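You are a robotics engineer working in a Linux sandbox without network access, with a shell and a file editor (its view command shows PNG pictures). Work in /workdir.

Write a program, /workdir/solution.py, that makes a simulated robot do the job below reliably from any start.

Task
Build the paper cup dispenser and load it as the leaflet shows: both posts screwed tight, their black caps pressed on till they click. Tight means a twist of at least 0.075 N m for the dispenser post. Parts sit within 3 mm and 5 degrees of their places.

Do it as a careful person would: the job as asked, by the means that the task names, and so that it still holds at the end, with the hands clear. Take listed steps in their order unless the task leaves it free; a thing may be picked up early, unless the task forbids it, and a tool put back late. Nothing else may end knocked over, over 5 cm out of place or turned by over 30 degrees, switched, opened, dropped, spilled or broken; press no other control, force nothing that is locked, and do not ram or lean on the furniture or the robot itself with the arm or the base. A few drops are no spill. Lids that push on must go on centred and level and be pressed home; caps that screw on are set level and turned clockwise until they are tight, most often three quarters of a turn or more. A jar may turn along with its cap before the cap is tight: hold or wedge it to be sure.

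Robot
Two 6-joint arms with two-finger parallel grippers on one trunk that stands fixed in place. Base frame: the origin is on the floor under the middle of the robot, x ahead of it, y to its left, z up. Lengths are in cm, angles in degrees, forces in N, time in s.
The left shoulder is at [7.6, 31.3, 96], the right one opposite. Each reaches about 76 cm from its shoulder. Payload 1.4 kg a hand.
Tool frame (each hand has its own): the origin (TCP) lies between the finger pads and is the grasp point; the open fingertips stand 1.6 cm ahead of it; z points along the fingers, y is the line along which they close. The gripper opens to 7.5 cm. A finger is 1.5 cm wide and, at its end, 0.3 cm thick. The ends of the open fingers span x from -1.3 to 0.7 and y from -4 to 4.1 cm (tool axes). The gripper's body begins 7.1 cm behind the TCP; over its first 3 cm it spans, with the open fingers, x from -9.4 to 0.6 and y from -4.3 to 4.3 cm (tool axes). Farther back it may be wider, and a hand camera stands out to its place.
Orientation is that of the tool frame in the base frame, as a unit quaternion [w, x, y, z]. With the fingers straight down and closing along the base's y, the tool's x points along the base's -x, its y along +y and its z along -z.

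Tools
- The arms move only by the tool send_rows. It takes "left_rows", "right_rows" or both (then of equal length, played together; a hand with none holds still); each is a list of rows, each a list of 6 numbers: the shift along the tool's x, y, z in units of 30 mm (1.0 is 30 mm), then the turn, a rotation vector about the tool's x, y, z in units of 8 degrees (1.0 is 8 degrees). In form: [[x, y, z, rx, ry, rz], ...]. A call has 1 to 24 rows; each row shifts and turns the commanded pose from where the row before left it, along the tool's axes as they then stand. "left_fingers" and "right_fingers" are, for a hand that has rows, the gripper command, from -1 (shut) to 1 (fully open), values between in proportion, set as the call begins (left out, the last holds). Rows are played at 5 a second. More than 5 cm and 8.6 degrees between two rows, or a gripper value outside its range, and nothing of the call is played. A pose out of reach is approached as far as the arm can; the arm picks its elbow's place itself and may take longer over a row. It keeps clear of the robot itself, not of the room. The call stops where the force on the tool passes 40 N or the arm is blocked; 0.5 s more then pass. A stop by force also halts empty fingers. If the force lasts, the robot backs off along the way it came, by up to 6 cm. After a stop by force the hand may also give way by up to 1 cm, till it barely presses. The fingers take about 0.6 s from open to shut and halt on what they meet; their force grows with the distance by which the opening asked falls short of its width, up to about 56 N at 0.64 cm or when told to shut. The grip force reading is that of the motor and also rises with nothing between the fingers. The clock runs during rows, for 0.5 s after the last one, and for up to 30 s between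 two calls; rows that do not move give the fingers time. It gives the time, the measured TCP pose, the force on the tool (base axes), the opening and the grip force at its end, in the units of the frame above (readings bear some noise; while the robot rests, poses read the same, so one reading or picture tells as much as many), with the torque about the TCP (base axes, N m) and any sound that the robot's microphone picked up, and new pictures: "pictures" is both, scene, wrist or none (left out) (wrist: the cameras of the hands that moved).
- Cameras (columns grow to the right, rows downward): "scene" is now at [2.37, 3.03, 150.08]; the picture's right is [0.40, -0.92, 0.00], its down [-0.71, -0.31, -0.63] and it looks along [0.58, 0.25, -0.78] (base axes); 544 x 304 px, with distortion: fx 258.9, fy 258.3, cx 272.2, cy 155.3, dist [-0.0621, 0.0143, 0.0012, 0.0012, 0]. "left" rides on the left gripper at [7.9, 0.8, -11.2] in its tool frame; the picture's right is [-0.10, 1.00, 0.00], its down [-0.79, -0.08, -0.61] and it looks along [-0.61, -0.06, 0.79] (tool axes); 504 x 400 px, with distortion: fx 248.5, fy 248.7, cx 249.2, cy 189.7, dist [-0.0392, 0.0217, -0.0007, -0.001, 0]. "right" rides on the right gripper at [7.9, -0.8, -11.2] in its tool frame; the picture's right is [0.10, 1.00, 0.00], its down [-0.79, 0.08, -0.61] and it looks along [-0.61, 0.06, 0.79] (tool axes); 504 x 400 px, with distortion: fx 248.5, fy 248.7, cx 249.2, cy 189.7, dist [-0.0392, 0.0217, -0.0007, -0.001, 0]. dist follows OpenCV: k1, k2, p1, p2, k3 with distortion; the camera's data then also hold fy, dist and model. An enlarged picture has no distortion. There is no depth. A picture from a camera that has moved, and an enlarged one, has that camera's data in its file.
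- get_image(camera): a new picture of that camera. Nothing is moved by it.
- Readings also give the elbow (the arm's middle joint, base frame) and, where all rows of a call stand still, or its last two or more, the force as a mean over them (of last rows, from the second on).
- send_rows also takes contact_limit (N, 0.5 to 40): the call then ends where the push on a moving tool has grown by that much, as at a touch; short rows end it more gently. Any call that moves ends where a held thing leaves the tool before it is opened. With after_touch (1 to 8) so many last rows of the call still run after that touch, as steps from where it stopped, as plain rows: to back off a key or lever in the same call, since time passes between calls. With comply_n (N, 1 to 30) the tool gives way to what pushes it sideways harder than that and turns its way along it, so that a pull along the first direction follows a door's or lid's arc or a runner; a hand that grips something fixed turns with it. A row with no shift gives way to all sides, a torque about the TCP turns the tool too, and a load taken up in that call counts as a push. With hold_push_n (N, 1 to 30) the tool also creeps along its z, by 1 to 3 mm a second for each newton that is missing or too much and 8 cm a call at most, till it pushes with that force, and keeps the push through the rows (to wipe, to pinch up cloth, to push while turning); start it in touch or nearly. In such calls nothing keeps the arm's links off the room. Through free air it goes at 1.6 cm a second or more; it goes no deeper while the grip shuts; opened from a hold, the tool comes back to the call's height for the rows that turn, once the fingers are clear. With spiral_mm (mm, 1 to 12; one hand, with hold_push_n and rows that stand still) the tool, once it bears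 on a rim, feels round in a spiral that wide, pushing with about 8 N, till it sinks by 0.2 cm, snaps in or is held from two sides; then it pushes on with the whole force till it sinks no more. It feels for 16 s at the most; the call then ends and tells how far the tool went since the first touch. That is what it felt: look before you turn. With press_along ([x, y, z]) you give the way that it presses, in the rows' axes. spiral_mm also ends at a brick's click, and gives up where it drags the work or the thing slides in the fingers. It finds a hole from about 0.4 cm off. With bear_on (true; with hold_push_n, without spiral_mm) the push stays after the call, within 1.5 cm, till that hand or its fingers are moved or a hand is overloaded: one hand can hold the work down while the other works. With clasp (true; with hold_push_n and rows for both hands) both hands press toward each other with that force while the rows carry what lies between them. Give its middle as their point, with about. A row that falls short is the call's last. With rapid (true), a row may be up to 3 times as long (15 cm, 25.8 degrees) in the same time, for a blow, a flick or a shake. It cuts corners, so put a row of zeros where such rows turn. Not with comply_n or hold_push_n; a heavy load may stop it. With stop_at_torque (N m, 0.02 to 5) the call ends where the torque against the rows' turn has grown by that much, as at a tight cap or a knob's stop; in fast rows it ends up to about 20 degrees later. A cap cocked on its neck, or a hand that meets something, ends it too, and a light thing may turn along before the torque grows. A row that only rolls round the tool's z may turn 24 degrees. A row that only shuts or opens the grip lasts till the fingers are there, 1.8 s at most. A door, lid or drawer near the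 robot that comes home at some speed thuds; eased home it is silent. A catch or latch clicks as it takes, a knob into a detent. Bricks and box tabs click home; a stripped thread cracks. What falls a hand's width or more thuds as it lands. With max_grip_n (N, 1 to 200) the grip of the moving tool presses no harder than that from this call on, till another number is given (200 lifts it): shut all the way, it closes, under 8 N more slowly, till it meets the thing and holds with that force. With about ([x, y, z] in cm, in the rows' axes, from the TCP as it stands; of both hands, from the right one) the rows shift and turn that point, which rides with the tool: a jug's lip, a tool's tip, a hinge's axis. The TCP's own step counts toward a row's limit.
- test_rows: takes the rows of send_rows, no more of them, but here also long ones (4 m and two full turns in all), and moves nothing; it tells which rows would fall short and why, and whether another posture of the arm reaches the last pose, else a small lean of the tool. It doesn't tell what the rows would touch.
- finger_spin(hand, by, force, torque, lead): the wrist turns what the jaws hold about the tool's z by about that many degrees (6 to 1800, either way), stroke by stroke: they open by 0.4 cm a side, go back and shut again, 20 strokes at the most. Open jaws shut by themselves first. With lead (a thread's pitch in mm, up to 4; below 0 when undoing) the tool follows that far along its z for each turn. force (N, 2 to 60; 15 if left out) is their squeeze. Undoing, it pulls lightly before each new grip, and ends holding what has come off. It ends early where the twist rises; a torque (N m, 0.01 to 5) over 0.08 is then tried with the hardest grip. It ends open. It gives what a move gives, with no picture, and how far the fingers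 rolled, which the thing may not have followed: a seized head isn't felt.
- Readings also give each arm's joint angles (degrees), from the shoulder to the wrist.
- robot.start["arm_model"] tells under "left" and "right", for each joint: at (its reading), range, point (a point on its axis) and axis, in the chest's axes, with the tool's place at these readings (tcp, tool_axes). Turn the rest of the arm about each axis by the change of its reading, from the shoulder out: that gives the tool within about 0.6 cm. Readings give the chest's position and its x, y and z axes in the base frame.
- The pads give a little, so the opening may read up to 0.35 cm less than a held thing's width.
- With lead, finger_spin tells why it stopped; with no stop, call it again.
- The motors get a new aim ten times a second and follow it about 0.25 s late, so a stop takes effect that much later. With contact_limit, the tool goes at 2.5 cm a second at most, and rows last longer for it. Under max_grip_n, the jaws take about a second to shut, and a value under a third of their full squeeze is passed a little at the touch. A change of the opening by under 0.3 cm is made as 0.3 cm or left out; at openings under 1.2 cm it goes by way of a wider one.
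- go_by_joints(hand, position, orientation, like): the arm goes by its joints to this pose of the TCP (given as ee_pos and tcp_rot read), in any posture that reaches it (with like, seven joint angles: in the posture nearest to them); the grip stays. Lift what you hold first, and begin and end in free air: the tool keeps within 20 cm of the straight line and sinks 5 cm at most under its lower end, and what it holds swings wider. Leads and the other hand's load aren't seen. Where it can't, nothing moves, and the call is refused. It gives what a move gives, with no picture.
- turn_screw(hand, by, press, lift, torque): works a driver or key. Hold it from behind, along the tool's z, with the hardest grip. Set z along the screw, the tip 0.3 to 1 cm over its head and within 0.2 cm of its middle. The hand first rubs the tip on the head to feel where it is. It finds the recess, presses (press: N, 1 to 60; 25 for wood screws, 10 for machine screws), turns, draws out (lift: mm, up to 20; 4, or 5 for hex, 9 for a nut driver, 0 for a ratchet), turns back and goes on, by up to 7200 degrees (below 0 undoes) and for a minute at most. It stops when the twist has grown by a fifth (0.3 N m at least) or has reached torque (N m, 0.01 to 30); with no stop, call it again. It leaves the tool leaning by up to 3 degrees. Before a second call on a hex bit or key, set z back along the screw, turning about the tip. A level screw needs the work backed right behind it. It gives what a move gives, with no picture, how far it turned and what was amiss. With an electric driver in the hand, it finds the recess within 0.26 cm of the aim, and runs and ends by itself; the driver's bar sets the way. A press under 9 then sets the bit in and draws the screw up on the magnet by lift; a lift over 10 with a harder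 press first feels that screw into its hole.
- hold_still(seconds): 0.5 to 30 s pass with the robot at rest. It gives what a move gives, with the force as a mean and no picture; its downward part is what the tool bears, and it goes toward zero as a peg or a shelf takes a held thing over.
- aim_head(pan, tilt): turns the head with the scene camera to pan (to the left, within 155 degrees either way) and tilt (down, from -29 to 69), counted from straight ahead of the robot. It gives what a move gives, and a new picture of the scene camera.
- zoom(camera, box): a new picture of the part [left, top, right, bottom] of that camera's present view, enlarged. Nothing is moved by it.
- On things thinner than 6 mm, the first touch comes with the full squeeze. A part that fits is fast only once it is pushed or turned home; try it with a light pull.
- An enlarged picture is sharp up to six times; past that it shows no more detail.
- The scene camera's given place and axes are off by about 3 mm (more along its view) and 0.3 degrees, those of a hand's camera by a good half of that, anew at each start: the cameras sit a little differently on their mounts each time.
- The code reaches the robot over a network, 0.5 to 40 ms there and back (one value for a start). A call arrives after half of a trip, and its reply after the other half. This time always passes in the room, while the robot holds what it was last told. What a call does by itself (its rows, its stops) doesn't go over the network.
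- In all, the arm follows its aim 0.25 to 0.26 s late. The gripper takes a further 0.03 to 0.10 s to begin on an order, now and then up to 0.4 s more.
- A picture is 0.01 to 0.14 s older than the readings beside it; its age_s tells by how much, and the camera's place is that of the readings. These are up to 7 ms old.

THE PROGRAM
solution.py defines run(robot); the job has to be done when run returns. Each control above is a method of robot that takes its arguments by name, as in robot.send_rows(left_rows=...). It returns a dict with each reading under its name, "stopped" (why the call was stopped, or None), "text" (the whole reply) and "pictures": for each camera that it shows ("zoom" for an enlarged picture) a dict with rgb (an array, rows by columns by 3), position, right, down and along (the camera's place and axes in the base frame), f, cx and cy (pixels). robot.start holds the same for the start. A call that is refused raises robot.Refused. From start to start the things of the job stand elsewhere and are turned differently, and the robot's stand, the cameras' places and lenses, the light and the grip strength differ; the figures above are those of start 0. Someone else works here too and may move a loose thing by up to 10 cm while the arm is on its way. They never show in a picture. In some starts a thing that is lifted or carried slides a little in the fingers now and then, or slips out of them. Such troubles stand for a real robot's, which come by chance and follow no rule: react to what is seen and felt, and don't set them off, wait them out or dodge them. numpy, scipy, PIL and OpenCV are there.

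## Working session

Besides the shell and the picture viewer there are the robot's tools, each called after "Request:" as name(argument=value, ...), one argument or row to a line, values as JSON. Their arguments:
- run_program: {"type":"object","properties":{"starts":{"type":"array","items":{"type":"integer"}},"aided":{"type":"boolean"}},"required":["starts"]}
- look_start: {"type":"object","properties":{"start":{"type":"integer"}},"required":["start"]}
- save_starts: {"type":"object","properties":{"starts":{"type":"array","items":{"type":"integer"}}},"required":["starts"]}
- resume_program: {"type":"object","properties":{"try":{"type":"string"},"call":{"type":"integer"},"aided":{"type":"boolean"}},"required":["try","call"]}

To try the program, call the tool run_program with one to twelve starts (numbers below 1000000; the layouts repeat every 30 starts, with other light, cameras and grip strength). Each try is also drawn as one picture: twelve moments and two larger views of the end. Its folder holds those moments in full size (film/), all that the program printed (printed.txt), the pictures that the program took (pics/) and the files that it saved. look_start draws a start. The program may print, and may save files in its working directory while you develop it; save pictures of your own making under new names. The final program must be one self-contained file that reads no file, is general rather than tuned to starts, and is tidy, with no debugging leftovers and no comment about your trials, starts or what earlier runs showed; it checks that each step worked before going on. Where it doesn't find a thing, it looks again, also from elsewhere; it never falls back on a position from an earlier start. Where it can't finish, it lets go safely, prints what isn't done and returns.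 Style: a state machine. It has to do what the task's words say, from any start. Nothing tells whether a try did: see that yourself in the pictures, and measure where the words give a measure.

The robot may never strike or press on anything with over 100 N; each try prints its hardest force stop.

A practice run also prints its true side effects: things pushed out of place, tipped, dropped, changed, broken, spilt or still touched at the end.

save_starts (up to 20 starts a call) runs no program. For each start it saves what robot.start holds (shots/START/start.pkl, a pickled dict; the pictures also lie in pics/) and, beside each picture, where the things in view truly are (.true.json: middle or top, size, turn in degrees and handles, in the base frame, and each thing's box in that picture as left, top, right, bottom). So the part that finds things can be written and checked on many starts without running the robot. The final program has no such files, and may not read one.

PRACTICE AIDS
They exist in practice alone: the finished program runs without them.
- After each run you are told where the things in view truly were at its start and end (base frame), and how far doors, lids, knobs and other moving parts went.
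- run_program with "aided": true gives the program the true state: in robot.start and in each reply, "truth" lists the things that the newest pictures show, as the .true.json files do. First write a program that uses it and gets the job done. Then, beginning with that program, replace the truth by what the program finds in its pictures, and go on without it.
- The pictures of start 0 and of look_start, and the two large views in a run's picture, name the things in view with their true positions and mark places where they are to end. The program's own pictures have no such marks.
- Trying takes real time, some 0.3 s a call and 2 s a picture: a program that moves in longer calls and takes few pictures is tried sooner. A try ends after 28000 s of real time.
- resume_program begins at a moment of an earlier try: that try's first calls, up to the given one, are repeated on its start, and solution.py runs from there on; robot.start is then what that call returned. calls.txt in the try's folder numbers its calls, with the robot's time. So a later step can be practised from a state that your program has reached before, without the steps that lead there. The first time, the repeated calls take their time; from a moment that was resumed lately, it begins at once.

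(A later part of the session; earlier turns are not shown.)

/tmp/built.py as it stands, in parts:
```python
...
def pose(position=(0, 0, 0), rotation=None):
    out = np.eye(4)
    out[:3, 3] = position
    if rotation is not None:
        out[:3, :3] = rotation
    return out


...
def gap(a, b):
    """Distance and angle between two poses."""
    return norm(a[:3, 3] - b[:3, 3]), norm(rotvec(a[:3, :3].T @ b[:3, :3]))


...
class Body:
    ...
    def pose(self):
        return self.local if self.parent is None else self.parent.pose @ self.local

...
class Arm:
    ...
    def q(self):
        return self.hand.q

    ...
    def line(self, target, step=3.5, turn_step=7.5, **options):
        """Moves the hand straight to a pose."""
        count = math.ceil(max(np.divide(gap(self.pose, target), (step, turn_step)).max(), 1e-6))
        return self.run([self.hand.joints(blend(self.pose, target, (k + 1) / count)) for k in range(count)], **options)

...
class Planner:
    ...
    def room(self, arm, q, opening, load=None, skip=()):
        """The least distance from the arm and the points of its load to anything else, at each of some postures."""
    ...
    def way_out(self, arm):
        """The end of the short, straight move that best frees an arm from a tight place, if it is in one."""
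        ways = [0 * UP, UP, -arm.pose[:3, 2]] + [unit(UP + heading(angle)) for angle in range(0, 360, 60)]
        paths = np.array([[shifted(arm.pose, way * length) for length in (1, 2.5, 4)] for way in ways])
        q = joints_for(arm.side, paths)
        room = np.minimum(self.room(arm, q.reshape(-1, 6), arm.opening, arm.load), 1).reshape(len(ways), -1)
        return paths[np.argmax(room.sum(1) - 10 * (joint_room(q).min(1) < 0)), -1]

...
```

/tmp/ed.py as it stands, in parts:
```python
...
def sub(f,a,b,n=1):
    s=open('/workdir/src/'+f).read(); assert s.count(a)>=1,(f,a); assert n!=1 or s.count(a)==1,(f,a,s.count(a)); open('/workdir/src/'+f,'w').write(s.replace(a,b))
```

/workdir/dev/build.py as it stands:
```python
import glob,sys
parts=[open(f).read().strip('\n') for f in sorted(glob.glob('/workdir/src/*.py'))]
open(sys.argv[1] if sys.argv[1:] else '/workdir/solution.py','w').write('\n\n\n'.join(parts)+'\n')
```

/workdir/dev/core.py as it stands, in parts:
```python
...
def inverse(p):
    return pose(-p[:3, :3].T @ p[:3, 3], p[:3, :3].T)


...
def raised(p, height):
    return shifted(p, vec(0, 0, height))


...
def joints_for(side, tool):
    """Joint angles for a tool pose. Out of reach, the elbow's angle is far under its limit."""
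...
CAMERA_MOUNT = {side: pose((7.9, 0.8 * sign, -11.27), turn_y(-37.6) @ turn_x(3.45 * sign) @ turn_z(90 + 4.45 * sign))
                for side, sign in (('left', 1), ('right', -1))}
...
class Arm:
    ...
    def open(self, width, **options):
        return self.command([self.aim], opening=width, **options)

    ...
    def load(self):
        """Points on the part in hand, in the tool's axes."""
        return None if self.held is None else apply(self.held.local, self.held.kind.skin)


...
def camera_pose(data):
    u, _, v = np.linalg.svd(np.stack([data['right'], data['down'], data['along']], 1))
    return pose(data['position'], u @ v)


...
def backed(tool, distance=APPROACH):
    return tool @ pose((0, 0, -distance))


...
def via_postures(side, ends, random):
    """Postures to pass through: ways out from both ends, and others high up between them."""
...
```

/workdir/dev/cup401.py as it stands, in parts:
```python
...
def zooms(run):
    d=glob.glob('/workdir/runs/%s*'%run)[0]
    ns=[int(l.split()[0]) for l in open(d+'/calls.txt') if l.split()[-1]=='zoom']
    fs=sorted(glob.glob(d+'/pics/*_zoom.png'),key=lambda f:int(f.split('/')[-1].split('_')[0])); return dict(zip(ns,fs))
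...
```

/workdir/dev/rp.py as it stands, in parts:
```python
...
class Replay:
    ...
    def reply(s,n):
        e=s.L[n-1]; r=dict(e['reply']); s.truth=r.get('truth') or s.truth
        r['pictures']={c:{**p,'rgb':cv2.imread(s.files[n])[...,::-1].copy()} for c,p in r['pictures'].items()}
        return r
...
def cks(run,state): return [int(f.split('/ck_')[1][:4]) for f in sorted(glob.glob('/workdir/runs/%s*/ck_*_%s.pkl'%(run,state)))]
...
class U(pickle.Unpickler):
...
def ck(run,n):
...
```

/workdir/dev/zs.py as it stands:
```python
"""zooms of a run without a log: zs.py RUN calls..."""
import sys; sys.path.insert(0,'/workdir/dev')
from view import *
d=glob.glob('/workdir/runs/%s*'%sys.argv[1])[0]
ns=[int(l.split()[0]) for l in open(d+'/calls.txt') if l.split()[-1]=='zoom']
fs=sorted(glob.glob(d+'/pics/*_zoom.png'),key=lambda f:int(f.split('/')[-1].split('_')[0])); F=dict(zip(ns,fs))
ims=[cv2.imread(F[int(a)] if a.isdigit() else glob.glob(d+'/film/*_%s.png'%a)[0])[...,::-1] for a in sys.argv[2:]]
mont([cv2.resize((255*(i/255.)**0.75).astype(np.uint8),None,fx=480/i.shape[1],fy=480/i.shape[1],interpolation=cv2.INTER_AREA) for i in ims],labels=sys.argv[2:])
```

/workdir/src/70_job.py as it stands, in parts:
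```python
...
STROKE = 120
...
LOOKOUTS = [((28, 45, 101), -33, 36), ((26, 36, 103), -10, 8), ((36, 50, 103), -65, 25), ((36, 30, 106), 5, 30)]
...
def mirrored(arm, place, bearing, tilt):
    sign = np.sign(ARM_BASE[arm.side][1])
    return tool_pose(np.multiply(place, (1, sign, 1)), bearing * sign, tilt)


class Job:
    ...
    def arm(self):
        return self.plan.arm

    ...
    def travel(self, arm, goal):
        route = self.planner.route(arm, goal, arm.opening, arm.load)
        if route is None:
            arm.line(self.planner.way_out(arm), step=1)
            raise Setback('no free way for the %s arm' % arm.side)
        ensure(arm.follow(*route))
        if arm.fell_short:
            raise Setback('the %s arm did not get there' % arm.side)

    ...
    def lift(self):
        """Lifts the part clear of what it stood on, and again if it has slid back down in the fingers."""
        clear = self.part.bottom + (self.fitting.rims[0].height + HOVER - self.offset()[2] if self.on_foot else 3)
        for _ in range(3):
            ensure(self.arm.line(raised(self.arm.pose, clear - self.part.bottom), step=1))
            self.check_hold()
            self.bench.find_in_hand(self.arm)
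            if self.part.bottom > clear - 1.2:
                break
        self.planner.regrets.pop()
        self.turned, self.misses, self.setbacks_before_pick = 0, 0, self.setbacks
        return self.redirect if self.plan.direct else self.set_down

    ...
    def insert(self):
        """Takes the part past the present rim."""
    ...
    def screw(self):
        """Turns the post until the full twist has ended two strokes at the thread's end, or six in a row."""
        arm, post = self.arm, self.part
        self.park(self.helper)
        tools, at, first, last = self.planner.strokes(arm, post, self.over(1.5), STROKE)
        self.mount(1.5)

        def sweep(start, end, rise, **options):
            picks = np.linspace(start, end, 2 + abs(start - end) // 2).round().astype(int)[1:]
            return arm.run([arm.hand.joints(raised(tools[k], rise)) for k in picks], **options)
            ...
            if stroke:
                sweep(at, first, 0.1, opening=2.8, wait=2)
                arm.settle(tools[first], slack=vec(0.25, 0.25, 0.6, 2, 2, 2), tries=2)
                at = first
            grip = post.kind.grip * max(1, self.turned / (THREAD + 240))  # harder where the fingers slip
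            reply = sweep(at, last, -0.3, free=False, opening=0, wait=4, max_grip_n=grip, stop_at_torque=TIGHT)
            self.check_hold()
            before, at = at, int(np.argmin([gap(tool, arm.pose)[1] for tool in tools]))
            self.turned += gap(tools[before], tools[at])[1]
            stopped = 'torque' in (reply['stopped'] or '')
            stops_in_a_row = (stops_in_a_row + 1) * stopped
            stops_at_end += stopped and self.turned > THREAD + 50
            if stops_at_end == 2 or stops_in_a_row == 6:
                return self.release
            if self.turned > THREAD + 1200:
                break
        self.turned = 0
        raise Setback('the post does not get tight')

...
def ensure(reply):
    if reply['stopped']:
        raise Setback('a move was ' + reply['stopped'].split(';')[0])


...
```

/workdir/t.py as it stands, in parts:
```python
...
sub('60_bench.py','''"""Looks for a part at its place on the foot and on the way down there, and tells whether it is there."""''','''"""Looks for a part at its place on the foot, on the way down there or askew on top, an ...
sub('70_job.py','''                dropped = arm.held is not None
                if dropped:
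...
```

```bash
cd /workdir && cat > /tmp/e.py <<'E'
import sys; sys.path.insert(0,'/workdir/dev')
from ed import sub
sub('70_job.py',"""        route = self.planner.route(arm, goal, arm.opening, arm.load)
        if route is None:
            arm.line(self.planner.way_out(arm), step=1)
            raise Setback""","""        for _ in range(3):
            route = self.planner.route(arm, goal, arm.opening, arm.load)
            if route:
                break
            ensure(arm.line(self.planner.way_out(arm), step=1))
        else:
            raise Setback""")
sub('70_job.py',"""            self.turned += gap(tools[before], tools[at])[1]
            stopped = 'torque' in (reply['stopped'] or '')
            stops_in_a_row = (stops_in_a_row + 1) * stopped
""","""            angle, stopped = gap(tools[before], tools[at])[1], 'torque' in (reply['stopped'] or '')
            self.turned += angle
            stops_in_a_row = stops_in_a_row + 1 if stopped and angle < STROKE / 3 else 0
""")
sub('70_job.py',"at the thread's end, or six in a row.","at the thread's end, or cut six in a row short.")
E
python /tmp/e.py && python dev/build.py /tmp/built.py && awk 'length>120' /tmp/built.py
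cat > /tmp/nf.py <<'E'
import sys,time; sys.path.insert(0,'/workdir/dev')
from rp import *
run='034_start383'
n=[n for n in cks(run,'review') if 622<n<657][0]
j=ck(run,n); arm=j.arm
print(n,arm.side,arm.q,'room',j.planner.room(arm,arm.q[None],arm.opening), 'way out',j.planner.way_out(arm)[:3,3]-arm.pose[:3,3])
for k in range(8):
    t=time.time(); r=j.planner.route(arm,mirrored(arm,*LOOKOUTS[0]),arm.opening); print(r is not None and (len(r[0]),round(r[1].min(),2)),'%.1fs'%(time.time()-t),flush=True)
E
OMP_NUM_THREADS=1 timeout 400 python /tmp/nf.py; python dev/zs.py 038_start413 571 574 581 584 585 596
```

```text
645 left [-61.34  63.27  49.99  53.1    2.79 -71.8 ] room [2.6] way out [0. 0. 0.]
(96, np.float64(2.24)) 0.1s
(103, np.float64(1.87)) 0.2s
(103, np.float64(2.28)) 0.3s
(103, np.float64(2.34)) 0.4s
(105, np.float64(2.0)) 0.4s
(99, np.float64(2.47)) 0.3s
(110, np.float64(1.86)) 0.6s
(107, np.float64(1.96)) 0.6s
```

View /workdir/m.png

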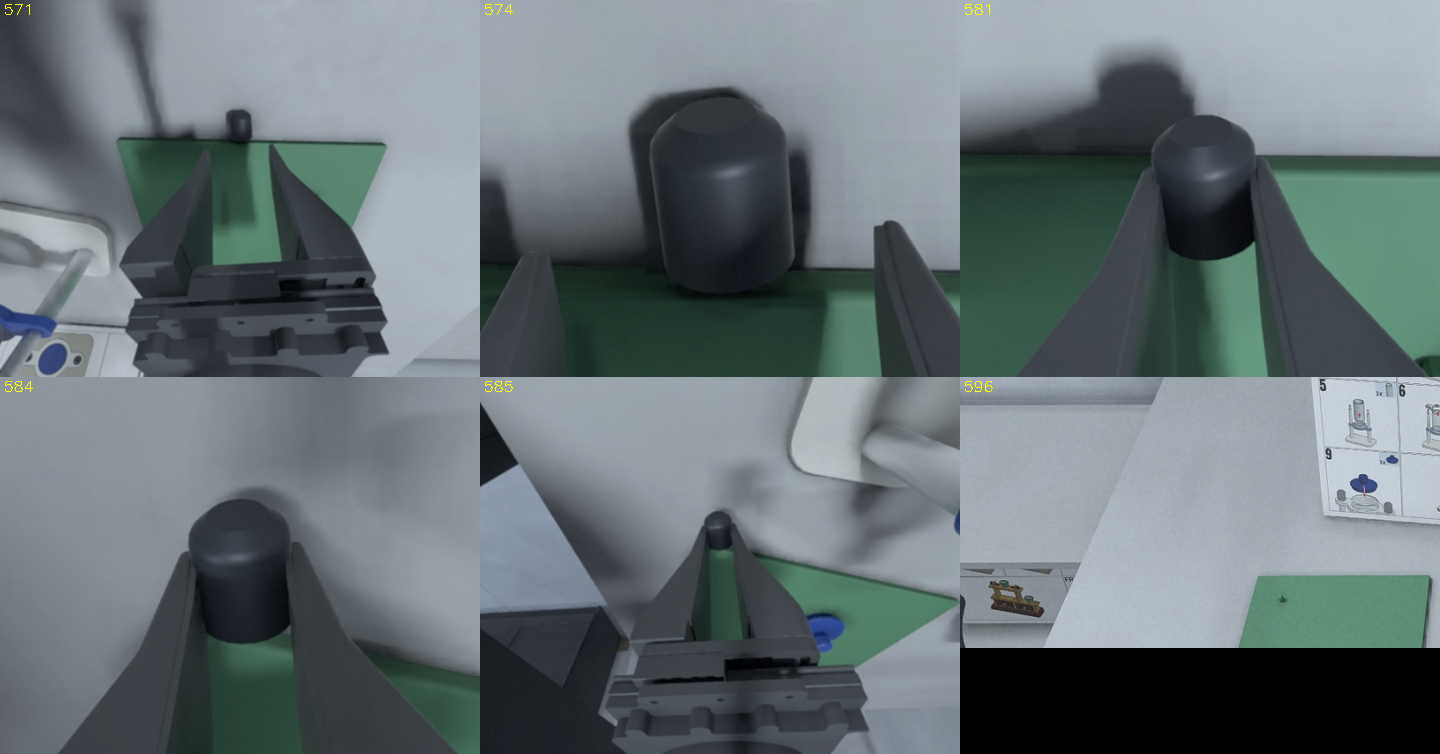

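```bash
cd /workdir && cat > /tmp/nf.py <<'E'
import sys,time,json; sys.path.insert(0,'/workdir/dev')
from rp import *
from cup401 import zooms
import core
j=ck('034_start383',645); arm=j.arm
F=zooms('038_start413'); cam=camera_pose(json.load(open(F[585][:-3]+'json')))
tool=cam@inverse(CAMERA_MOUNT['left']); tool=backed(raised(tool,-2.6))
arm.hand.q=joints_for('left',tool); arm.hand.local=tool
cap=j.part; cap.located=False
print(tool[:3,3],arm.q,'room',j.planner.room(arm,arm.q[None],arm.opening), 'way out',j.planner.way_out(arm)[:3,3]-arm.pose[:3,3])
for k in range(8):
    t=time.time(); r=j.planner.route(arm,mirrored(arm,*LOOKOUTS[0]),arm.opening); print(r is not None and (len(r[0]),round(r[1].min(),2)),'%.1fs'%(time.time()-t),flush=True)
ends=joints_for('left',np.array([tool,mirrored(arm,*LOOKOUTS[0])])); V=via_postures('left',ends,j.planner.random); print(len(V),(j.planner.room(arm,V,arm.opening)>0.4).sum())
E
OMP_NUM_THREADS=1 timeout 400 python /tmp/nf.py
```

```text
[31.08 -6.4  79.72] [-57.36  48.37  77.35  47.45  -2.22 -28.98] room [3.] way out [0. 0. 0.]
(85, np.float64(2.12)) 0.3s
(87, np.float64(2.81)) 0.3s
(86, np.float64(3.0)) 0.4s
(90, np.float64(2.65)) 0.7s
(88, np.float64(2.41)) 0.4s
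(86, np.float64(2.81)) 0.2s
(92, np.float64(2.66)) 0.6s
(87, np.float64(2.53)) 0.5s
62 53
```

```bash
cd /workdir && cat > /tmp/nf.py <<'E'
import sys,time,json,os; sys.path.insert(0,'/workdir/dev')
from rp import *
for d in sorted(sum([glob.glob('/workdir/runs/%s*'%a) for a in sys.argv[1:]],[])):
    run=os.path.basename(d)
    for n in cks(run,'review'):
        j=U(open(sorted(glob.glob(d+'/ck_%04d_*.pkl'%n))[0],'rb')).load()
        if len(j.fitted) not in (3,4,6) or j.part: continue
        for t in j.bench.parts: t.shape=t.kind.shape
        arm=j.arms['left']; res=[]
        goal=mirrored(arm,*LOOKOUTS[0])
        if gap(arm.pose,goal)[0]<3: continue
        for k in range(3):
            t=time.time(); r=j.planner.route(arm,goal,arm.opening); res.append((r is not None and round(float(r[1].min()),2),round(time.time()-t,1)))
            if r and res[-1][1]<1: break
        if not all(r[0] for r in res) or len(res)>1: print(run,n,len(j.fitted),'room %.2f'%j.planner.room(arm,arm.q[None],arm.opening)[0],res,flush=True)
E
OMP_NUM_THREADS=1 timeout 280 python /tmp/nf.py 034 033 > /tmp/i1.txt 2>&1 & OMP_NUM_THREADS=1 timeout 280 python /tmp/nf.py 032 031 > /tmp/i2.txt 2>&1; wait; cat /tmp/i1.txt /tmp/i2.txt; python dev/zs.py 038_start413 351 352 353
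```

```text
031_start305 353 4 room 1.73 [(False, 0.9), (False, 0.8), (False, 0.8)]
032_start351 438 4 room 1.89 [(1.0, 1.0), (0.93, 1.0), (0.94, 1.0)]
```

View /workdir/m.png

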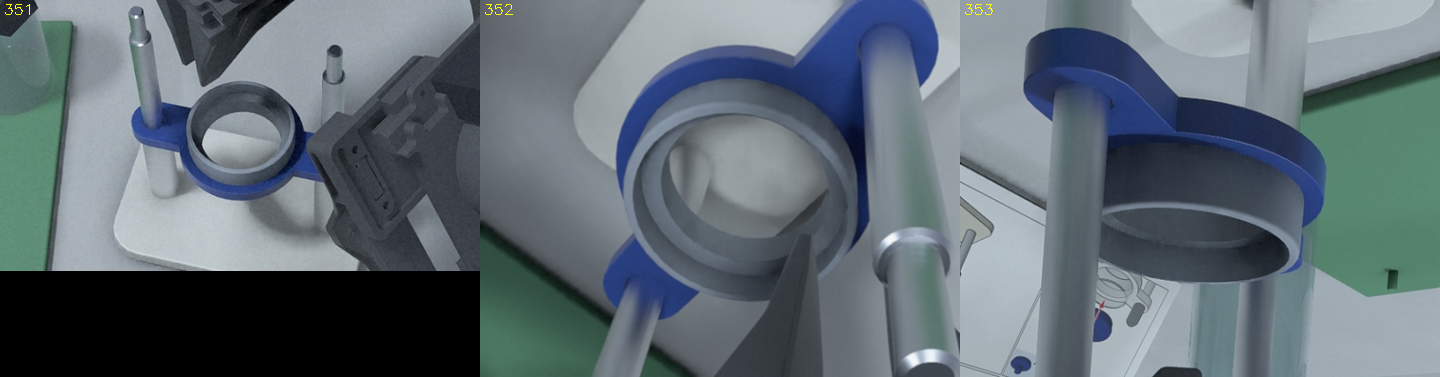

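```bash
cd /workdir && cmp solution.py dev/v3.py && echo same && wc -l solution.py && python dev/build.py /tmp/cand.py && diff solution.py /tmp/cand.py; ls src dev
```

```text
same
2514 solution.py
2035,2037c2035,2040
<         route = self.planner.route(arm, goal, arm.opening, arm.load)
<         if route is None:
<             arm.line(self.planner.way_out(arm), step=1)
---
>         for _ in range(3):
>             route = self.planner.route(arm, goal, arm.opening, arm.load)
>             if route:
>                 break
>             ensure(arm.line(self.planner.way_out(arm), step=1))
>         else:
2376c2379
<         """Turns the post until the full twist has ended two strokes at the thread's end, or six in a row."""
---
>         """Turns the post until the full twist has ended two strokes at the thread's end, or cut six in a row short."""
2396,2398c2399,2401
<             self.turned += gap(tools[before], tools[at])[1]
<             stopped = 'torque' in (reply['stopped'] or '')
<             stops_in_a_row = (stops_in_a_row + 1) * stopped
---
>             angle, stopped = gap(tools[before], tools[at])[1], 'torque' in (reply['stopped'] or '')
>             self.turned += angle
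>             stops_in_a_row = stops_in_a_row + 1 if stopped and angle < STROKE / 3 else 0
dev:
__pycache__
base.py
bias.py
build.py
cal13.pkl
core.py
cup401.py
devjob.py
driver.py
droptest.py
ed.py
elb.py
elbplan.py
exp.py
lab.py
layouts.pkl
old_dims.py
passive.py
plantest.py
posts.py
qs.py
rec.py
replay.py
rp.py
same.py
scr.py
scr2.py
set_cups.pkl
set_tube.pkl
skills.py
src_032
src_036
stroketest.py
sum.py
sups.py
t.sh
t10.py
t11.py
t12.py
t13.py
t14.py
t15.py
t16.py
tr.py
tubeset.py
v1.py
v2.py
v3.py
view.py
wrist.py
wrists.pkl
zs.py

src:
00_head.py
10_geometry.py
20_shapes.py
25_parts.py
30_fit.py
35_scan.py
40_kinematics.py
45_arm.py
50_planner.py
60_bench.py
70_job.py
```

```bash
cd /workdir && sed -n 1,330p src/70_job.py
```

```text
# ---------------------------------------------------------------- the job

Step = collections.namedtuple('Step', 'kind side text')
STEPS = [Step(POST, 1, 'left post screwed tight'), Step(POST, -1, 'right post screwed tight'),
         Step(BLUE_PLATE, 0, 'blue plate put on'), Step(COLLAR, 0, 'collar put in'), Step(TUBE, 0, 'tube put in'),
         Step(WHITE_PLATE, 0, 'white plate put on'),
         Step(CAP, 1, 'left cap pressed on'), Step(CAP, -1, 'right cap pressed on'),
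         Step(CUPS, 0, 'cups loaded'), Step(LID, 0, 'lid pressed home')]
FORCED = (POST, CAP, LID)  # the parts that have to be screwed or pressed home
TIGHT = 0.11  # N m
STROKE = 120
THREAD = 1440  # degrees from the start of a post's thread to its end
HOVER = 1.8  # height over the first rim at which a part is brought in
AWKWARD = 4.0  # the cost of a plan from which on one by way of the table is sought
TRIES = 4  # to get a part past a rim, before it is brought in anew
PATIENCE = 8  # setbacks in one step

# Poses of the left hand, as place, bearing and tilt; the right one mirrors them.
LOOKOUTS = [((28, 45, 101), -33, 36), ((26, 36, 103), -10, 8), ((36, 50, 103), -65, 25), ((36, 30, 106), 5, 30)]
CALIBRATION = [((32, 30, 96), 0, 10), ((34, 20, 92), -60, 20), ((40, 32, 95), 10, 30)]


def mirrored(arm, place, bearing, tilt):
    sign = np.sign(ARM_BASE[arm.side][1])
    return tool_pose(np.multiply(place, (1, sign, 1)), bearing * sign, tilt)


class Job:
    """The state machine. Each state is a method that returns the next one."""

    def __init__(self, robot):
        self.link = Link(robot)
        self.bench = Bench(self.link)
        self.arms, self.belief, self.foot = self.link.arms, self.link.belief, self.bench.foot
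        self.planner = Planner(self.arms, self.bench)
        self.fitted = []
        self.step, self.part, self.plan, self.rim, self.cameras = STEPS[0], None, None, None, None
        self.on_foot = False
        self.setbacks = self.misses = self.turned = self.yaw = 0
        self.setbacks_before_pick = 0

    # ------------------------------------------------------------ helpers

    @property
    def due(self):
        return STEPS[len(self.fitted)]

    @property
    def fitting(self):
        return self.step.kind.fitting

    @property
    def arm(self):
        return self.plan.arm

    @property
    def helper(self):
        return next(arm for arm in self.arms.values() if arm is not self.arm)

    def look(self, *views, expected=()):
        """Takes pictures, each given as a camera and the points to enlarge, and corrects all poses by them."""
        return self.bench.correct(self.bench.pictures(*views), expected)

    def travel(self, arm, goal):
        for _ in range(3):
            route = self.planner.route(arm, goal, arm.opening, arm.load)
            if route:
                break
            ensure(arm.line(self.planner.way_out(arm), step=1))
        else:
            raise Setback('no free way for the %s arm' % arm.side)
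        ensure(arm.follow(*route))
        if arm.fell_short:
            raise Setback('the %s arm did not get there' % arm.side)

    def watch(self, arm, points, across=None):
        """Takes an arm to where its camera sees some points, and tells whether it could."""
        for lookout in self.planner.lookouts(arm, points, across)[:2]:
            route = self.planner.route(arm, lookout, arm.opening)
            if route:
                ensure(arm.follow(*route))
                return True
        return False

    def park(self, arm, lookout=LOOKOUTS[0]):
        goal = mirrored(arm, *lookout)
        if gap(arm.pose, goal)[0] > 3:
            self.travel(arm, goal)
        if arm.held is None and arm.opening < FULL_OPENING - 0.3:
            arm.open(FULL_OPENING)

    def seat(self, height):
        """The pose in the foot's frame of the present part when it is over its place, at some height."""
        return pose((self.step.side * POST_SPAN, 0, height), turn_z(self.yaw))

    def over(self, height):
        """The pose of the hand at which the part in it is over its place, at some height."""
        return self.foot.pose @ self.seat(height) @ inverse(self.part.local)

    def offset(self):
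        """Where the part is: sideways from its place, and up from the foot."""
        return apply(inverse(self.foot.pose), self.part.position) - self.seat(0)[:3, 3]

    def depth(self):
        """The least height down to which the hand can go with the part."""
        heights = np.arange(self.fitting.released, self.fitting.seat - 0.3, -0.2)
        tools, opening = np.array([self.over(height) for height in heights]), release_opening(self.plan.grasp)
        room = self.planner.room(self.arm, joints_for(self.arm.side, tools), opening, skip=[self.part])
        free = (joint_room(self.arm.hand.joints(tools)) > 1.5) & (room > 0.3)
        return heights[max(np.argmin(np.r_[free, False]) - 1, 0)]

    def holds(self):
        return max(self.plan.grasp.width - 0.6, 0.02) < self.arm.opening < self.plan.grasp.width + 0.4

    def check_hold(self):
        if not self.holds():
            raise Setback('the %s is not in the fingers' % self.part.name)

    def check_slide(self, *cameras):
        before = self.part.local
        if not self.bench.find_in_hand(self.arm, *cameras) or differ(before, self.part.local, 1.2, 8):
            raise Setback('the %s has slid in the fingers' % self.part.name)

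    def adopt(self, plan):
        self.plan, self.part, self.yaw = plan, plan.part, azimuth((inverse(self.foot.pose) @ plan.place)[:3, 0])

    def goal(self):
        """The pose at which the hand may let go of the present part, and how far it has to come down to it."""
        place = self.foot.pose @ pose((self.step.side * POST_SPAN, 0, self.fitting.released))
        return place, self.fitting.rims[0].height + HOVER - self.fitting.released

    def built_by_then(self):
        """Stand-ins for the parts that are yet to be fitted before the present one."""
        steps = STEPS[len(self.fitted):STEPS.index(self.step)]
        return [Body(kind.name, pose((side * POST_SPAN, 0, kind.fitting.seat)), kind.shape, self.foot)
                for kind, side, _ in steps]

    def spares(self):
        """The parts that would do for the present step: one that is on the foot already, else those on the table."""
        parts = [part for part in self.bench.of(self.step.kind) if part.located and part not in self.fitted]
        parts.sort(key=lambda part: -self.step.side * part.position[1])
        return [part for part in parts if part.parent is self.foot] or parts

    def relay(self, part, first_leg):
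        return self.planner.relay(part, *self.goal(), first_leg, self.built_by_then())

    # ------------------------------------------------------------ states: finding and planning

    def start(self):
        for arm in self.arms.values():
            arm.line(mirrored(arm, *LOOKOUTS[0]), step=4.5)
        self.search()
        return self.calibrate

    def search(self):
        """Looks for what is missing, from one pair of lookouts after another."""
        for lookout in LOOKOUTS:
            if self.bench.missing:
                for arm in self.arms.values():
                    self.park(arm, lookout)
                self.bench.survey()
        for arm in self.arms.values():
            self.park(arm)

    def calibrate(self):
        for arm in self.arms.values():
            for lookout in CALIBRATION:
                route = self.planner.route(arm, mirrored(arm, *lookout), arm.opening)
                if route and route[1].min() > 1.5:
                    ensure(arm.follow(*route))
                    self.look((arm.side,))
            self.park(arm)
        return self.review

    def take_stock(self):
        """Clears the view and makes sure that all things are where they are thought to be."""
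        for arm in self.arms.values():
            self.park(arm)
        self.bench.check()
        if not all(part.located for part in self.bench.parts if part.kind is not LEAFLET):
            self.bench.survey()
        self.search()
        if not self.foot.located:
            raise Setback('the foot is not to be seen')

    def review(self):
        if len(self.fitted) == len(STEPS):
            return self.withdraw
        self.take_stock()
        return self.redirect if self.part and self.arm.held else self.look_ahead

    def withdraw(self):
        for arm in self.arms.values():
            self.park(arm)
        return None

    def look_ahead(self):
        """Moves a part out from where the growing dispenser would keep the hands from it."""
        for self.step in STEPS[len(self.fitted) + 1:]:
            for part in self.spares():
                with self.planner.imagining(self.built_by_then()):
                    cut_off = norm(part.middle - self.foot.position) < 20 and not self.planner.can_pick(part)
                if cut_off and self.setbacks < 3:
                    self.bench.examine(part)
                    plan = part.located and self.relay(part, functools.partial(self.planner.transfer, part))
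                    if plan:
                        self.adopt(plan)
                        return self.pick
        return self.choose

    def choose(self):
        """Finds the part for the step that is due and a way to take it to its place, if need be by way of the table."""
        self.step = self.due
        for part in self.spares():
            if part.parent is None:
                self.bench.examine(part)
        if not self.spares():
            raise Setback('the %s is not to be seen' % self.step.kind.name)
        plans = [self.planner.transfer(part, *self.goal()) for part in self.spares()]
        plan = next((plan for plan in plans if plan and plan.cost < AWKWARD), None)
        if plan is None:
            relays = [self.relay(part, functools.partial(self.planner.transfer, part)) for part in self.spares()]
            plan = cheapest(plans + relays)
        put_in = self.part in self.spares() and self.part.parent is self.foot and self.part.kind not in FORCED
        if put_in and (plan is None or self.is_seated()):
            return self.inspect
        if plan is None:
            raise Setback('no way to take the %s to its place' % self.step.kind.name)
        self.adopt(plan)
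        return self.pick

    def redirect(self):
        """Plans anew for the part in hand, as it now sits in the fingers."""
        width = self.plan.grasp.width
        plan = self.planner.delivery(self.arm, width, *self.goal()) if self.step is self.due else None
        if plan is None or self.setbacks - self.setbacks_before_pick >= 3:
            plan = self.relay(self.part, functools.partial(self.planner.deposit, self.arm, width)) or plan
        if plan is None:
            raise Setback('no way to put the %s down' % self.part.name)
        self.adopt(plan)
        return self.carry if plan.direct else self.set_down

    # ------------------------------------------------------------ states: taking and carrying

    def pick(self):
        arm, part, grasp = self.arm, self.part, self.plan.grasp

        def tool(back):
            return backed(part.pose @ self.plan.pick @ grasp.tool, back)

        self.planner.regrets.append((arm, arm.hand.joints(raised(tool(0), 3))))
        arm.open(grasp.opening)
        self.travel(arm, tool(APPROACH))
        self.belief.loosen(part, (0.1, 0.1, 0.1, 0.5, 0.5, 0))
        self.look((arm.side,), (arm.side, part.corners()), expected=[part])
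        ensure(arm.line(tool(1.8), step=1.5))
        self.look((arm.side, part.corners()), expected=[part])
        ensure(arm.line(tool(0), step=1))
        arm.settle(tool(0), slack=vec(0.08, 0.08, 0.12, 1.2, 1.2, 1.2), tries=5)
        if norm(arm.miss(tool(0))) > 0.7:
            raise Setback('the hand does not get to the %s' % part.name)
        arm.grip(part.kind.grip)
        self.on_foot = part.parent is self.foot
        part.located = self.holds() or not self.on_foot
        self.check_hold()
        part.put(part.pose @ self.plan.pick, arm.hand)
        self.bench.place(part, part.pose, arm.hand, slip_spread(part))
        arm.held, arm.as_taken = part, part.local
        caught = self.on_foot and self.offset()[2] < self.fitting.caught and lean(part.pose) < 5
        if caught and part.kind in FORCED:
            self.adopt(self.plan._replace(place=part.pose))
            return self.screw if part.kind is POST else self.press
        return self.lift

    def lift(self):
        """Lifts the part clear of what it stood on, and again if it has slid back down in the fingers."""
        clear = self.part.bottom + (self.fitting.rims[0].height + HOVER - self.offset()[2] if self.on_foot else 3)
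        for _ in range(3):
            ensure(self.arm.line(raised(self.arm.pose, clear - self.part.bottom), step=1))
            self.check_hold()
            self.bench.find_in_hand(self.arm)
            if self.part.bottom > clear - 1.2:
                break
        self.planner.regrets.pop()
        self.turned, self.misses, self.setbacks_before_pick = 0, 0, self.setbacks
        return self.redirect if self.plan.direct else self.set_down

    def set_down(self):
        """Puts the part on the table, to take it another way."""
        arm, part, place = self.arm, self.part, self.plan.place
        self.travel(arm, raised(place, 2.5) @ inverse(part.local))
        self.check_hold()
        self.bench.find_in_hand(arm)
        self.look((arm.side,))
        ensure(arm.line(raised(place, 1) @ inverse(part.local), step=1))
        slack = vec(0.3, 0.3, 0.3, 1.5, 1.5, 5)
        arm.settle(raised(place, 0.6) @ inverse(part.local), part.local[:3, 3], slack, tries=3)
        arm.feed(raised(place, -0.3) @ inverse(part.local), part.local[:3, 3], push=0.5)
        self.let_go()
        self.bench.place(part, part.pose, None, rest_spread(part))
        arm.line(backed(arm.pose), step=1.2)
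        self.setbacks += 1
        return self.review if self.setbacks <= PATIENCE else self.give_up

    def carry(self):
        arm, part, helper = self.arm, self.part, self.helper
        self.rim = self.fitting.rims[0]
        self.travel(arm, self.over(self.rim.height + HOVER))
        self.check_hold()
        self.check_slide()
        self.look((arm.side,), ('scene', self.foot.corners((0, 20))), expected=[self.foot])
        self.cameras = [arm.side, 'scene']
        self.look_close()
        lowest = self.over(self.depth())
        spaces = [arm.space_at(tool) for tool in (blend(arm.pose, lowest, 0.5), lowest, backed(lowest))]
        with self.planner.imagining(spaces):
            if self.watch(helper, self.zone(), part.position - arm.camera.position):
                self.look((helper.side,))
                self.cameras = [arm.side, helper.side]
                self.check_slide(helper.side)
        return self.align

    # ------------------------------------------------------------ states: fitting

    def zone(self):
        return self.part.corners((self.rim.level - 2.5, min(self.part.kind.height, self.rim.level + 3)))

    def look_close(self):
        """Sees how the part stands to the present rim."""
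        self.check_hold()
```

```bash
cd /workdir && cat src/50_planner.py
```

```text
# ---------------------------------------------------------------- planning

Transfer = collections.namedtuple('Transfer', 'cost part arm grasp pick place direct', defaults=(True,))
APPROACH = 4.5  # the straight way of the fingers to a part and from it
LEEWAY = 0.3  # how much of a plan's margins may be used up by the way in which a part comes to sit in the fingers
BENT = 46  # the least angle of the elbow at which the arm moves steadily
DETOUR = 1.5  # the cost of setting a part down on the way
TRUNK = [Body('trunk', pose(), [box((0, 17), (-20, 20), (0, 97))])]  # with the margin that the robot keeps from it
TRUNK += [Body('shoulder', pose(base), [Lathe([(0, -20), (11, -20), (11, 2), (0, 2)])]) for base in ARM_BASE.values()]


def backed(tool, distance=APPROACH):
    return tool @ pose((0, 0, -distance))


def upright_path(tool, heights):
    """Poses straight above some tool poses, stacked along a new first axis."""
    out = np.repeat(tool[None], len(heights), 0)
    out[..., 2, 3] += np.reshape(heights, (-1,) + (1,) * (tool.ndim - 2))
    return out


def posture_cost(q):
    """Grows toward the joints' limits and a stretched elbow, and a little with a twisted wrist."""
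    limits = (np.maximum(14 - joint_room(q), 0) / 9) ** 2 + (np.maximum(BENT + 6 - q[..., 2], 0) / 11) ** 2
    return limits + (q[..., 4] / 70) ** 2 + (q[..., 5] / 130) ** 2


def crowding_cost(room):
    return np.where(room < 0.1, np.inf, 1.5 * np.maximum(1 - room / 0.8, 0) ** 2)


class Planner:
    """Finds grasps and ways that keep the arms clear of everything known."""

    def __init__(self, arms, bench):
        self.arms, self.bench, self.imagined = arms, bench, []
        self.random, self.unrest = np.random.default_rng(0), 0.0
        self.regrets = []  # the arms and postures of picks that have failed

    def whim(self, count=None):
        """Random costs, which grow with the unrest, so that a plan that has failed isn't made over and over."""
        return self.unrest * self.random.uniform(0, 1, count)

    @contextlib.contextmanager
    def imagining(self, bodies):
        """Plans as if some more bodies were there."""
        self.imagined = bodies
        try:
            yield
        finally:
            self.imagined = []

    def room(self, arm, q, opening, load=None, skip=()):
        """The least distance from the arm and the points of its load to anything else, at each of some postures."""
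        if len(q) > 150:
            return np.concatenate([self.room(arm, q[k:k + 150], opening, load, skip) for k in range(0, len(q), 150)])
        balls = arm.balls(q, opening, load).reshape(-1, 4)
        points, radii = np.ascontiguousarray(balls[:, :3].T), balls[:, 3]
        least = np.minimum(points[2] - TABLE - radii, 3.0)
        bodies = [t for t in self.bench.things if t not in skip and t.parent is not arm.hand]
        for body in bodies + TRUNK + self.imagined + [other.space for other in self.arms.values() if other is not arm]:
            corners = body.corners()
            near = np.flatnonzero(points[2] - radii < corners[:, 2].max() + 3)
            for axis in (1, 0):
                span = corners[:, axis]
                near = near[np.abs(points[axis, near] - span.mean()) - radii[near] < np.ptp(span) / 2 + 3]
            if len(near):
                least[near] = np.minimum(least[near], body.distance(balls[near, :3]) - radii[near])
        return least.reshape(len(q), -1).min(1)

    def path_cost(self, arm, paths, opening, skip=(), leeway=0.0):
        """The cost of each of some short paths, for its postures and for what it comes near to."""
        cost, room = reach_costs(arm, paths, 4 - 8 * leeway), np.full(paths.shape[1], 3.0)
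        for step in joints_for(arm.side, paths):
            alive = np.flatnonzero(np.isfinite(cost) & (room >= 0.1))
            if len(alive):
                room[alive] = np.minimum(room[alive], self.room(arm, step[alive], opening, skip=skip) + leeway)
        return cost + crowding_cost(room)

    def pick_costs(self, arm, part, tools, grasp):
        """The cost of reaching in to each tool pose, of shutting the fingers and of lifting the part from there."""
        cost = self.path_cost(arm, np.stack([backed(tools, back) for back in (0, 2, APPROACH)]), grasp.opening)
        if part.parent is self.bench.foot:
            cost = np.maximum(cost, self.path_cost(arm, tools[None], grasp.width, [part], LEEWAY / 2))
        lifted = arm.hand.joints(upright_path(tools, [3])[0])
        for _, q in filter(lambda regret: regret[0] is arm, self.regrets):
            cost += 1.5 * (norm((lifted - q) * LEVER, axis=1) < 12)
        return np.maximum(cost, reach_costs(arm, upright_path(tools, [3])))

    def place_costs(self, arm, part, tools, grasp, drop, leeway=0.0):
        """The cost of lowering the part by drop to each tool pose, of letting go and of drawing back."""
        down = upright_path(tools, np.linspace(0, drop, 2 + int(drop / 3)))
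        cost = self.path_cost(arm, down, grasp.width, [part], leeway)
        alive = np.isfinite(cost)
        if alive.any():
            away = np.stack([backed(tools[alive], back) for back in (0, 2, APPROACH)])
            cost[alive] = np.maximum(cost[alive], self.path_cost(arm, away, release_opening(grasp), [part], leeway))
        return cost

    def can_pick(self, part):
        starts = np.array([part.pose @ side @ turned for side in part.kind.sides for turned in part.kind.turns])
        return any(self.pick_costs(arm, part, starts @ grasp.tool, grasp).min() < 3
                   for grasp in sorted(part.kind.grasps, key=lambda grasp: grasp.cost) for arm in self.arms.values())

    def transfer(self, part, target, drop):
        """The best way to take a part and lower it by drop to a pose, or None."""
        kind, options, best = part.kind, [], None
        starts = np.array([part.pose @ side @ turned for side in kind.sides for turned in kind.turns])
        ends = target @ np.array(kind.turns)
        for arm, grasp in itertools.product(self.arms.values(), kind.grasps):
            floors = [reach_costs(arm, upright_path(places @ grasp.tool, [0, rise]))
                      for places, rise in ((starts, 3), (ends, drop))]
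            grasp = grasp._replace(cost=grasp.cost + self.whim())
            options.append((grasp.cost + floors[0].min() + floors[1].min(), arm, grasp, floors))
        for floor, arm, grasp, (to_pick, to_place) in sorted(options, key=lambda option: option[0]):
            if floor >= (best.cost if best else np.inf):
                break
            picks, places = starts[np.isfinite(to_pick)], ends[np.isfinite(to_place)]
            pick_costs = self.pick_costs(arm, part, picks @ grasp.tool, grasp)
            if floor - to_pick.min() + pick_costs.min() >= (best.cost if best else np.inf):
                continue
            place_costs = self.place_costs(arm, part, places @ grasp.tool, grasp, drop)
            cost = grasp.cost + pick_costs.min() + place_costs.min()
            if cost < (best.cost if best else np.inf):
                pick = inverse(part.pose) @ picks[pick_costs.argmin()]
                best = Transfer(cost, part, arm, grasp, pick, places[place_costs.argmin()])
        return best

    def delivery(self, arm, width, target, drop):
        """The best way to lower the part that an arm holds by drop to a pose, or None."""
        part = arm.held
        grasp = Grasp(inverse(part.local), width, None, 0)
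        places = target @ np.array(part.kind.turns)
        costs = self.place_costs(arm, part, places @ grasp.tool, grasp, drop, LEEWAY) + self.whim(len(places))
        best = costs.argmin()
        return Transfer(costs[best], part, arm, grasp, None, places[best]) if np.isfinite(costs[best]) else None

    def deposit(self, arm, width, place, drop):
        """The same for a place on the table. Where the fingers reach under the part, it ends as much higher."""
        plans = (self.delivery(arm, width, raised(place, rise), drop - rise) for rise in (0, 0.4, 0.8, 1.3))
        return next(filter(None, plans), None)

    def stopovers(self, part, tilt):
        """Poses at which a part can rest at some tilt, clear of all else, the handiest first."""
        kind, bench, rest = part.kind, self.bench, part.kind.rest(tilt)
        spots = area_grid((vec(bench.front + 5, -36), vec(62, 37)), 3)
        spots[:, 2] = floor_under(spots, bench.things)
        others = [thing for thing in bench.besides(part)
                  if thing.kind is not BOARD and thing.parent in (None, bench.foot)]
        places = [pose(spot, turn_z(yaw)) @ rest for spot in spots for yaw in kind.yaws(rest, 0.7 * kind.size)]
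        places.sort(key=lambda place: norm((place[:2, 3] - (40, 0)) * (1, 0.5)) + self.random.uniform(0, 20))
        for place in places:
            skin = apply(place, kind.skin)
            rim = np.vstack([skin + 1.2 * heading(angle) for angle in range(0, 360, 90)])
            level = np.ptp(floor_under(rim, bench.things)) == 0 and rim[:, 0].min() > bench.front + 1
            elsewhere = norm(place[:2, 3] - part.position[:2]) > 1
            if level and elsewhere and all(thing.distance(skin).min() > 3 for thing in others):
                yield place

    def relay(self, part, target, drop, first_leg, built_by_then):
        """The best first leg of a way to a pose by way of the table, or None."""
        options, start, parent = [], part.pose, part.parent
        for tilt in {0, 90} & set(part.kind.tilts):
            found = []
            for place in itertools.islice(self.stopovers(part, tilt), 20 if tilt == 0 and part.kind.round else 80):
                first = first_leg(raised(place, 0.05), 2.5)
                if first:
                    part.put(place)
                    with self.imagining(built_by_then):
                        second = self.transfer(part, target, drop)
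                    part.put(start, parent)
                    if second:
                        found.append(first._replace(cost=first.cost + second.cost + DETOUR + tilt / 90, direct=False))
                if len(found) == 4:
                    break
            options += found
        return cheapest(options)

    def strokes(self, arm, post, tool, length):
        """Tool poses 4 degrees apart, clockwise round a post; the indices of the given one and of a stroke's ends."""
        axis = pose(apply(tool, post.local[:3, 3]))
        tools = np.array([axis @ pose(rotation=turn_z(angle)) @ inverse(axis) @ tool for angle in range(160, -161, -4)])
        q, given = arm.hand.joints(tools), len(tools) // 2
        free = (joint_room(q) > 5) & (self.room(arm, joints_for(arm.side, tools), 2.8, skip=[post]) > 0.7)
        free &= q[:, 2] > min(BENT, q[given, 2] - 8)
        free[given] = True
        stretches = ndimage.label(free)[0]
        within = np.flatnonzero(stretches == stretches[given])
        count = min(len(within), length // 4 + 1)
        first = within[np.convolve(posture_cost(q[within]), np.ones(count), 'valid').argmin()]
        return tools, given, first, first + count - 1

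    def lookouts(self, arm, points, across=None):
        """Tool poses, best first, from which the arm's camera sees some points, if it can across a direction."""
        middle, tools, sights = points.mean(0), [], []
        gaze = unit(vec(-0.3, 0, 1))
        for bearing, tilt, distance in itertools.product(range(-120, 121, 12), (25, 40, 55), (22, 27, 33, 40)):
            axes = tool_pose((0, 0, 0), bearing, tilt)[:3, :3]
            tools.append(pose(middle - axes @ (gaze * distance + CAMERA_MOUNT[arm.side][:3, 3]), axes))
            parallel = 0 if across is None else (unit(across * (1, 1, 0)) @ heading(bearing)) ** 2
            sights.append(2.5 * parallel + distance / 15 + (55 - tilt) / 50)
        q = joints_for(arm.side, np.array(tools))
        handy = (joint_room(q) > 6) & (q[:, 2] > BENT)
        costs = np.where(handy, sights + 0.4 * posture_cost(q) + self.whim(len(q)), np.inf)
        order = np.argsort(costs)[:min(np.isfinite(costs).sum(), 100)]
        order = order[self.room(arm, q[order], FULL_OPENING) > 2] if len(order) else order
        screens = [b for other in self.arms.values() if other is not arm for b in [other.body] + other.fingers]
        for k in order:
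            eye = apply(tools[k], CAMERA_MOUNT[arm.side][:3, 3])
            costs[k] += 3 * np.any([body.hides(points, eye, 0) for body in screens], 0).mean()
        return [tools[k] for k in sorted(order, key=costs.__getitem__)]

    def way_out(self, arm):
        """The end of the short, straight move that best frees an arm from a tight place, if it is in one."""
        ways = [0 * UP, UP, -arm.pose[:3, 2]] + [unit(UP + heading(angle)) for angle in range(0, 360, 60)]
        paths = np.array([[shifted(arm.pose, way * length) for length in (1, 2.5, 4)] for way in ways])
        q = joints_for(arm.side, paths)
        room = np.minimum(self.room(arm, q.reshape(-1, 6), arm.opening, arm.load), 1).reshape(len(ways), -1)
        return paths[np.argmax(room.sum(1) - 10 * (joint_room(q).min(1) < 0)), -1]

    def route(self, arm, goal, opening, load=None):
        """Postures that lead from the present one to the goal, each with the room that it has, or None."""
        ends = joints_for(arm.side, np.array([arm.pose, goal]))
        end_room, end_places = self.room(arm, ends, opening, load), forward(arm.side, ends)[:, :3, 3]
        for margin in (1.8, 0.9, 0.4):
            def needed(q):
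                away = cdist(forward(arm.side, q)[:, :3, 3], end_places)
                return np.minimum((end_room - 0.25 * np.abs(end_room) - 0.05 + 0.05 * margin * away).min(1), margin)

            nodes = via_postures(arm.side, ends, self.random)
            nodes = np.vstack([ends, nodes[self.room(arm, nodes, opening, load) > needed(nodes)]])
            lengths, edges = cdist(nodes * LEVER, nodes * LEVER) + 3, {}
            for _ in range(500):
                total, before = dijkstra(lengths, indices=0, return_predecessors=True)
                if not np.isfinite(total[1]):
                    break
                chain = [1]
                while chain[0]:
                    chain.insert(0, before[chain[0]])
                for a, b in zip(chain, chain[1:]):
                    if (a, b) not in edges:
                        q = np.linspace(nodes[a], nodes[b], int(lengths[a, b] / 1.2))[1:]
                        room = self.room(arm, q, opening, load)
                        if (room < needed(q)).any():
                            lengths[a, b] = lengths[b, a] = np.inf
                            break
                        edges[a, b] = np.c_[q, room]
                else:
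                    steps = np.vstack([edges[edge] for edge in zip(chain, chain[1:])])
                    return steps[:, :6], steps[:, 6]
        return None


def cheapest(plans):
    return min(filter(None, plans), key=lambda plan: plan.cost, default=None)


def release_opening(grasp):
    return min(grasp.width + 1.2, FULL_OPENING)


def reach_costs(arm, paths, margin=4.0):
    """The cost of the worst posture on each of some paths, given as tool poses stacked by step and then by path."""
    costs, near = np.full(paths.shape[1], np.inf), joint_room(joints_for(arm.side, paths)).min(0) > -8
    if near.any():
        q = arm.hand.joints(paths[:, near])
        costs[near] = np.where(joint_room(q).min(0) > margin, posture_cost(q).max(0), np.inf)
    return costs


def via_postures(side, ends, random):
    """Postures to pass through: ways out from both ends, and others high up between them."""
    tools = []
    for tool in forward(side, ends):
        inward = unit((ARM_BASE[side] - tool[:3, 3]) * (1, 1, 0))
        ways = [UP, -tool[:3, 2], unit(UP + inward)] + [turn_z(angle) @ inward for angle in (-50, -25, 0, 25, 50)]
        tools += [shifted(tool, way * length) for way in ways for length in (4, 8, 14, 21)]
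    for share in np.linspace(0, 1, 40):
        q = ends[0] + share * (ends[1] - ends[0])
        out = random.uniform(26, 46) * heading(q[0] + random.normal(0, 8))
        place = ARM_BASE[side] * (1, 1, 0) + out + UP * random.uniform(90, 114)
        tools.append(pose(place, forward(side, q)[:3, :3]))
    q = joints_for(side, np.array(tools))
    return q[(joint_room(q) > 4) & (q[:, 2] > BENT)]
```

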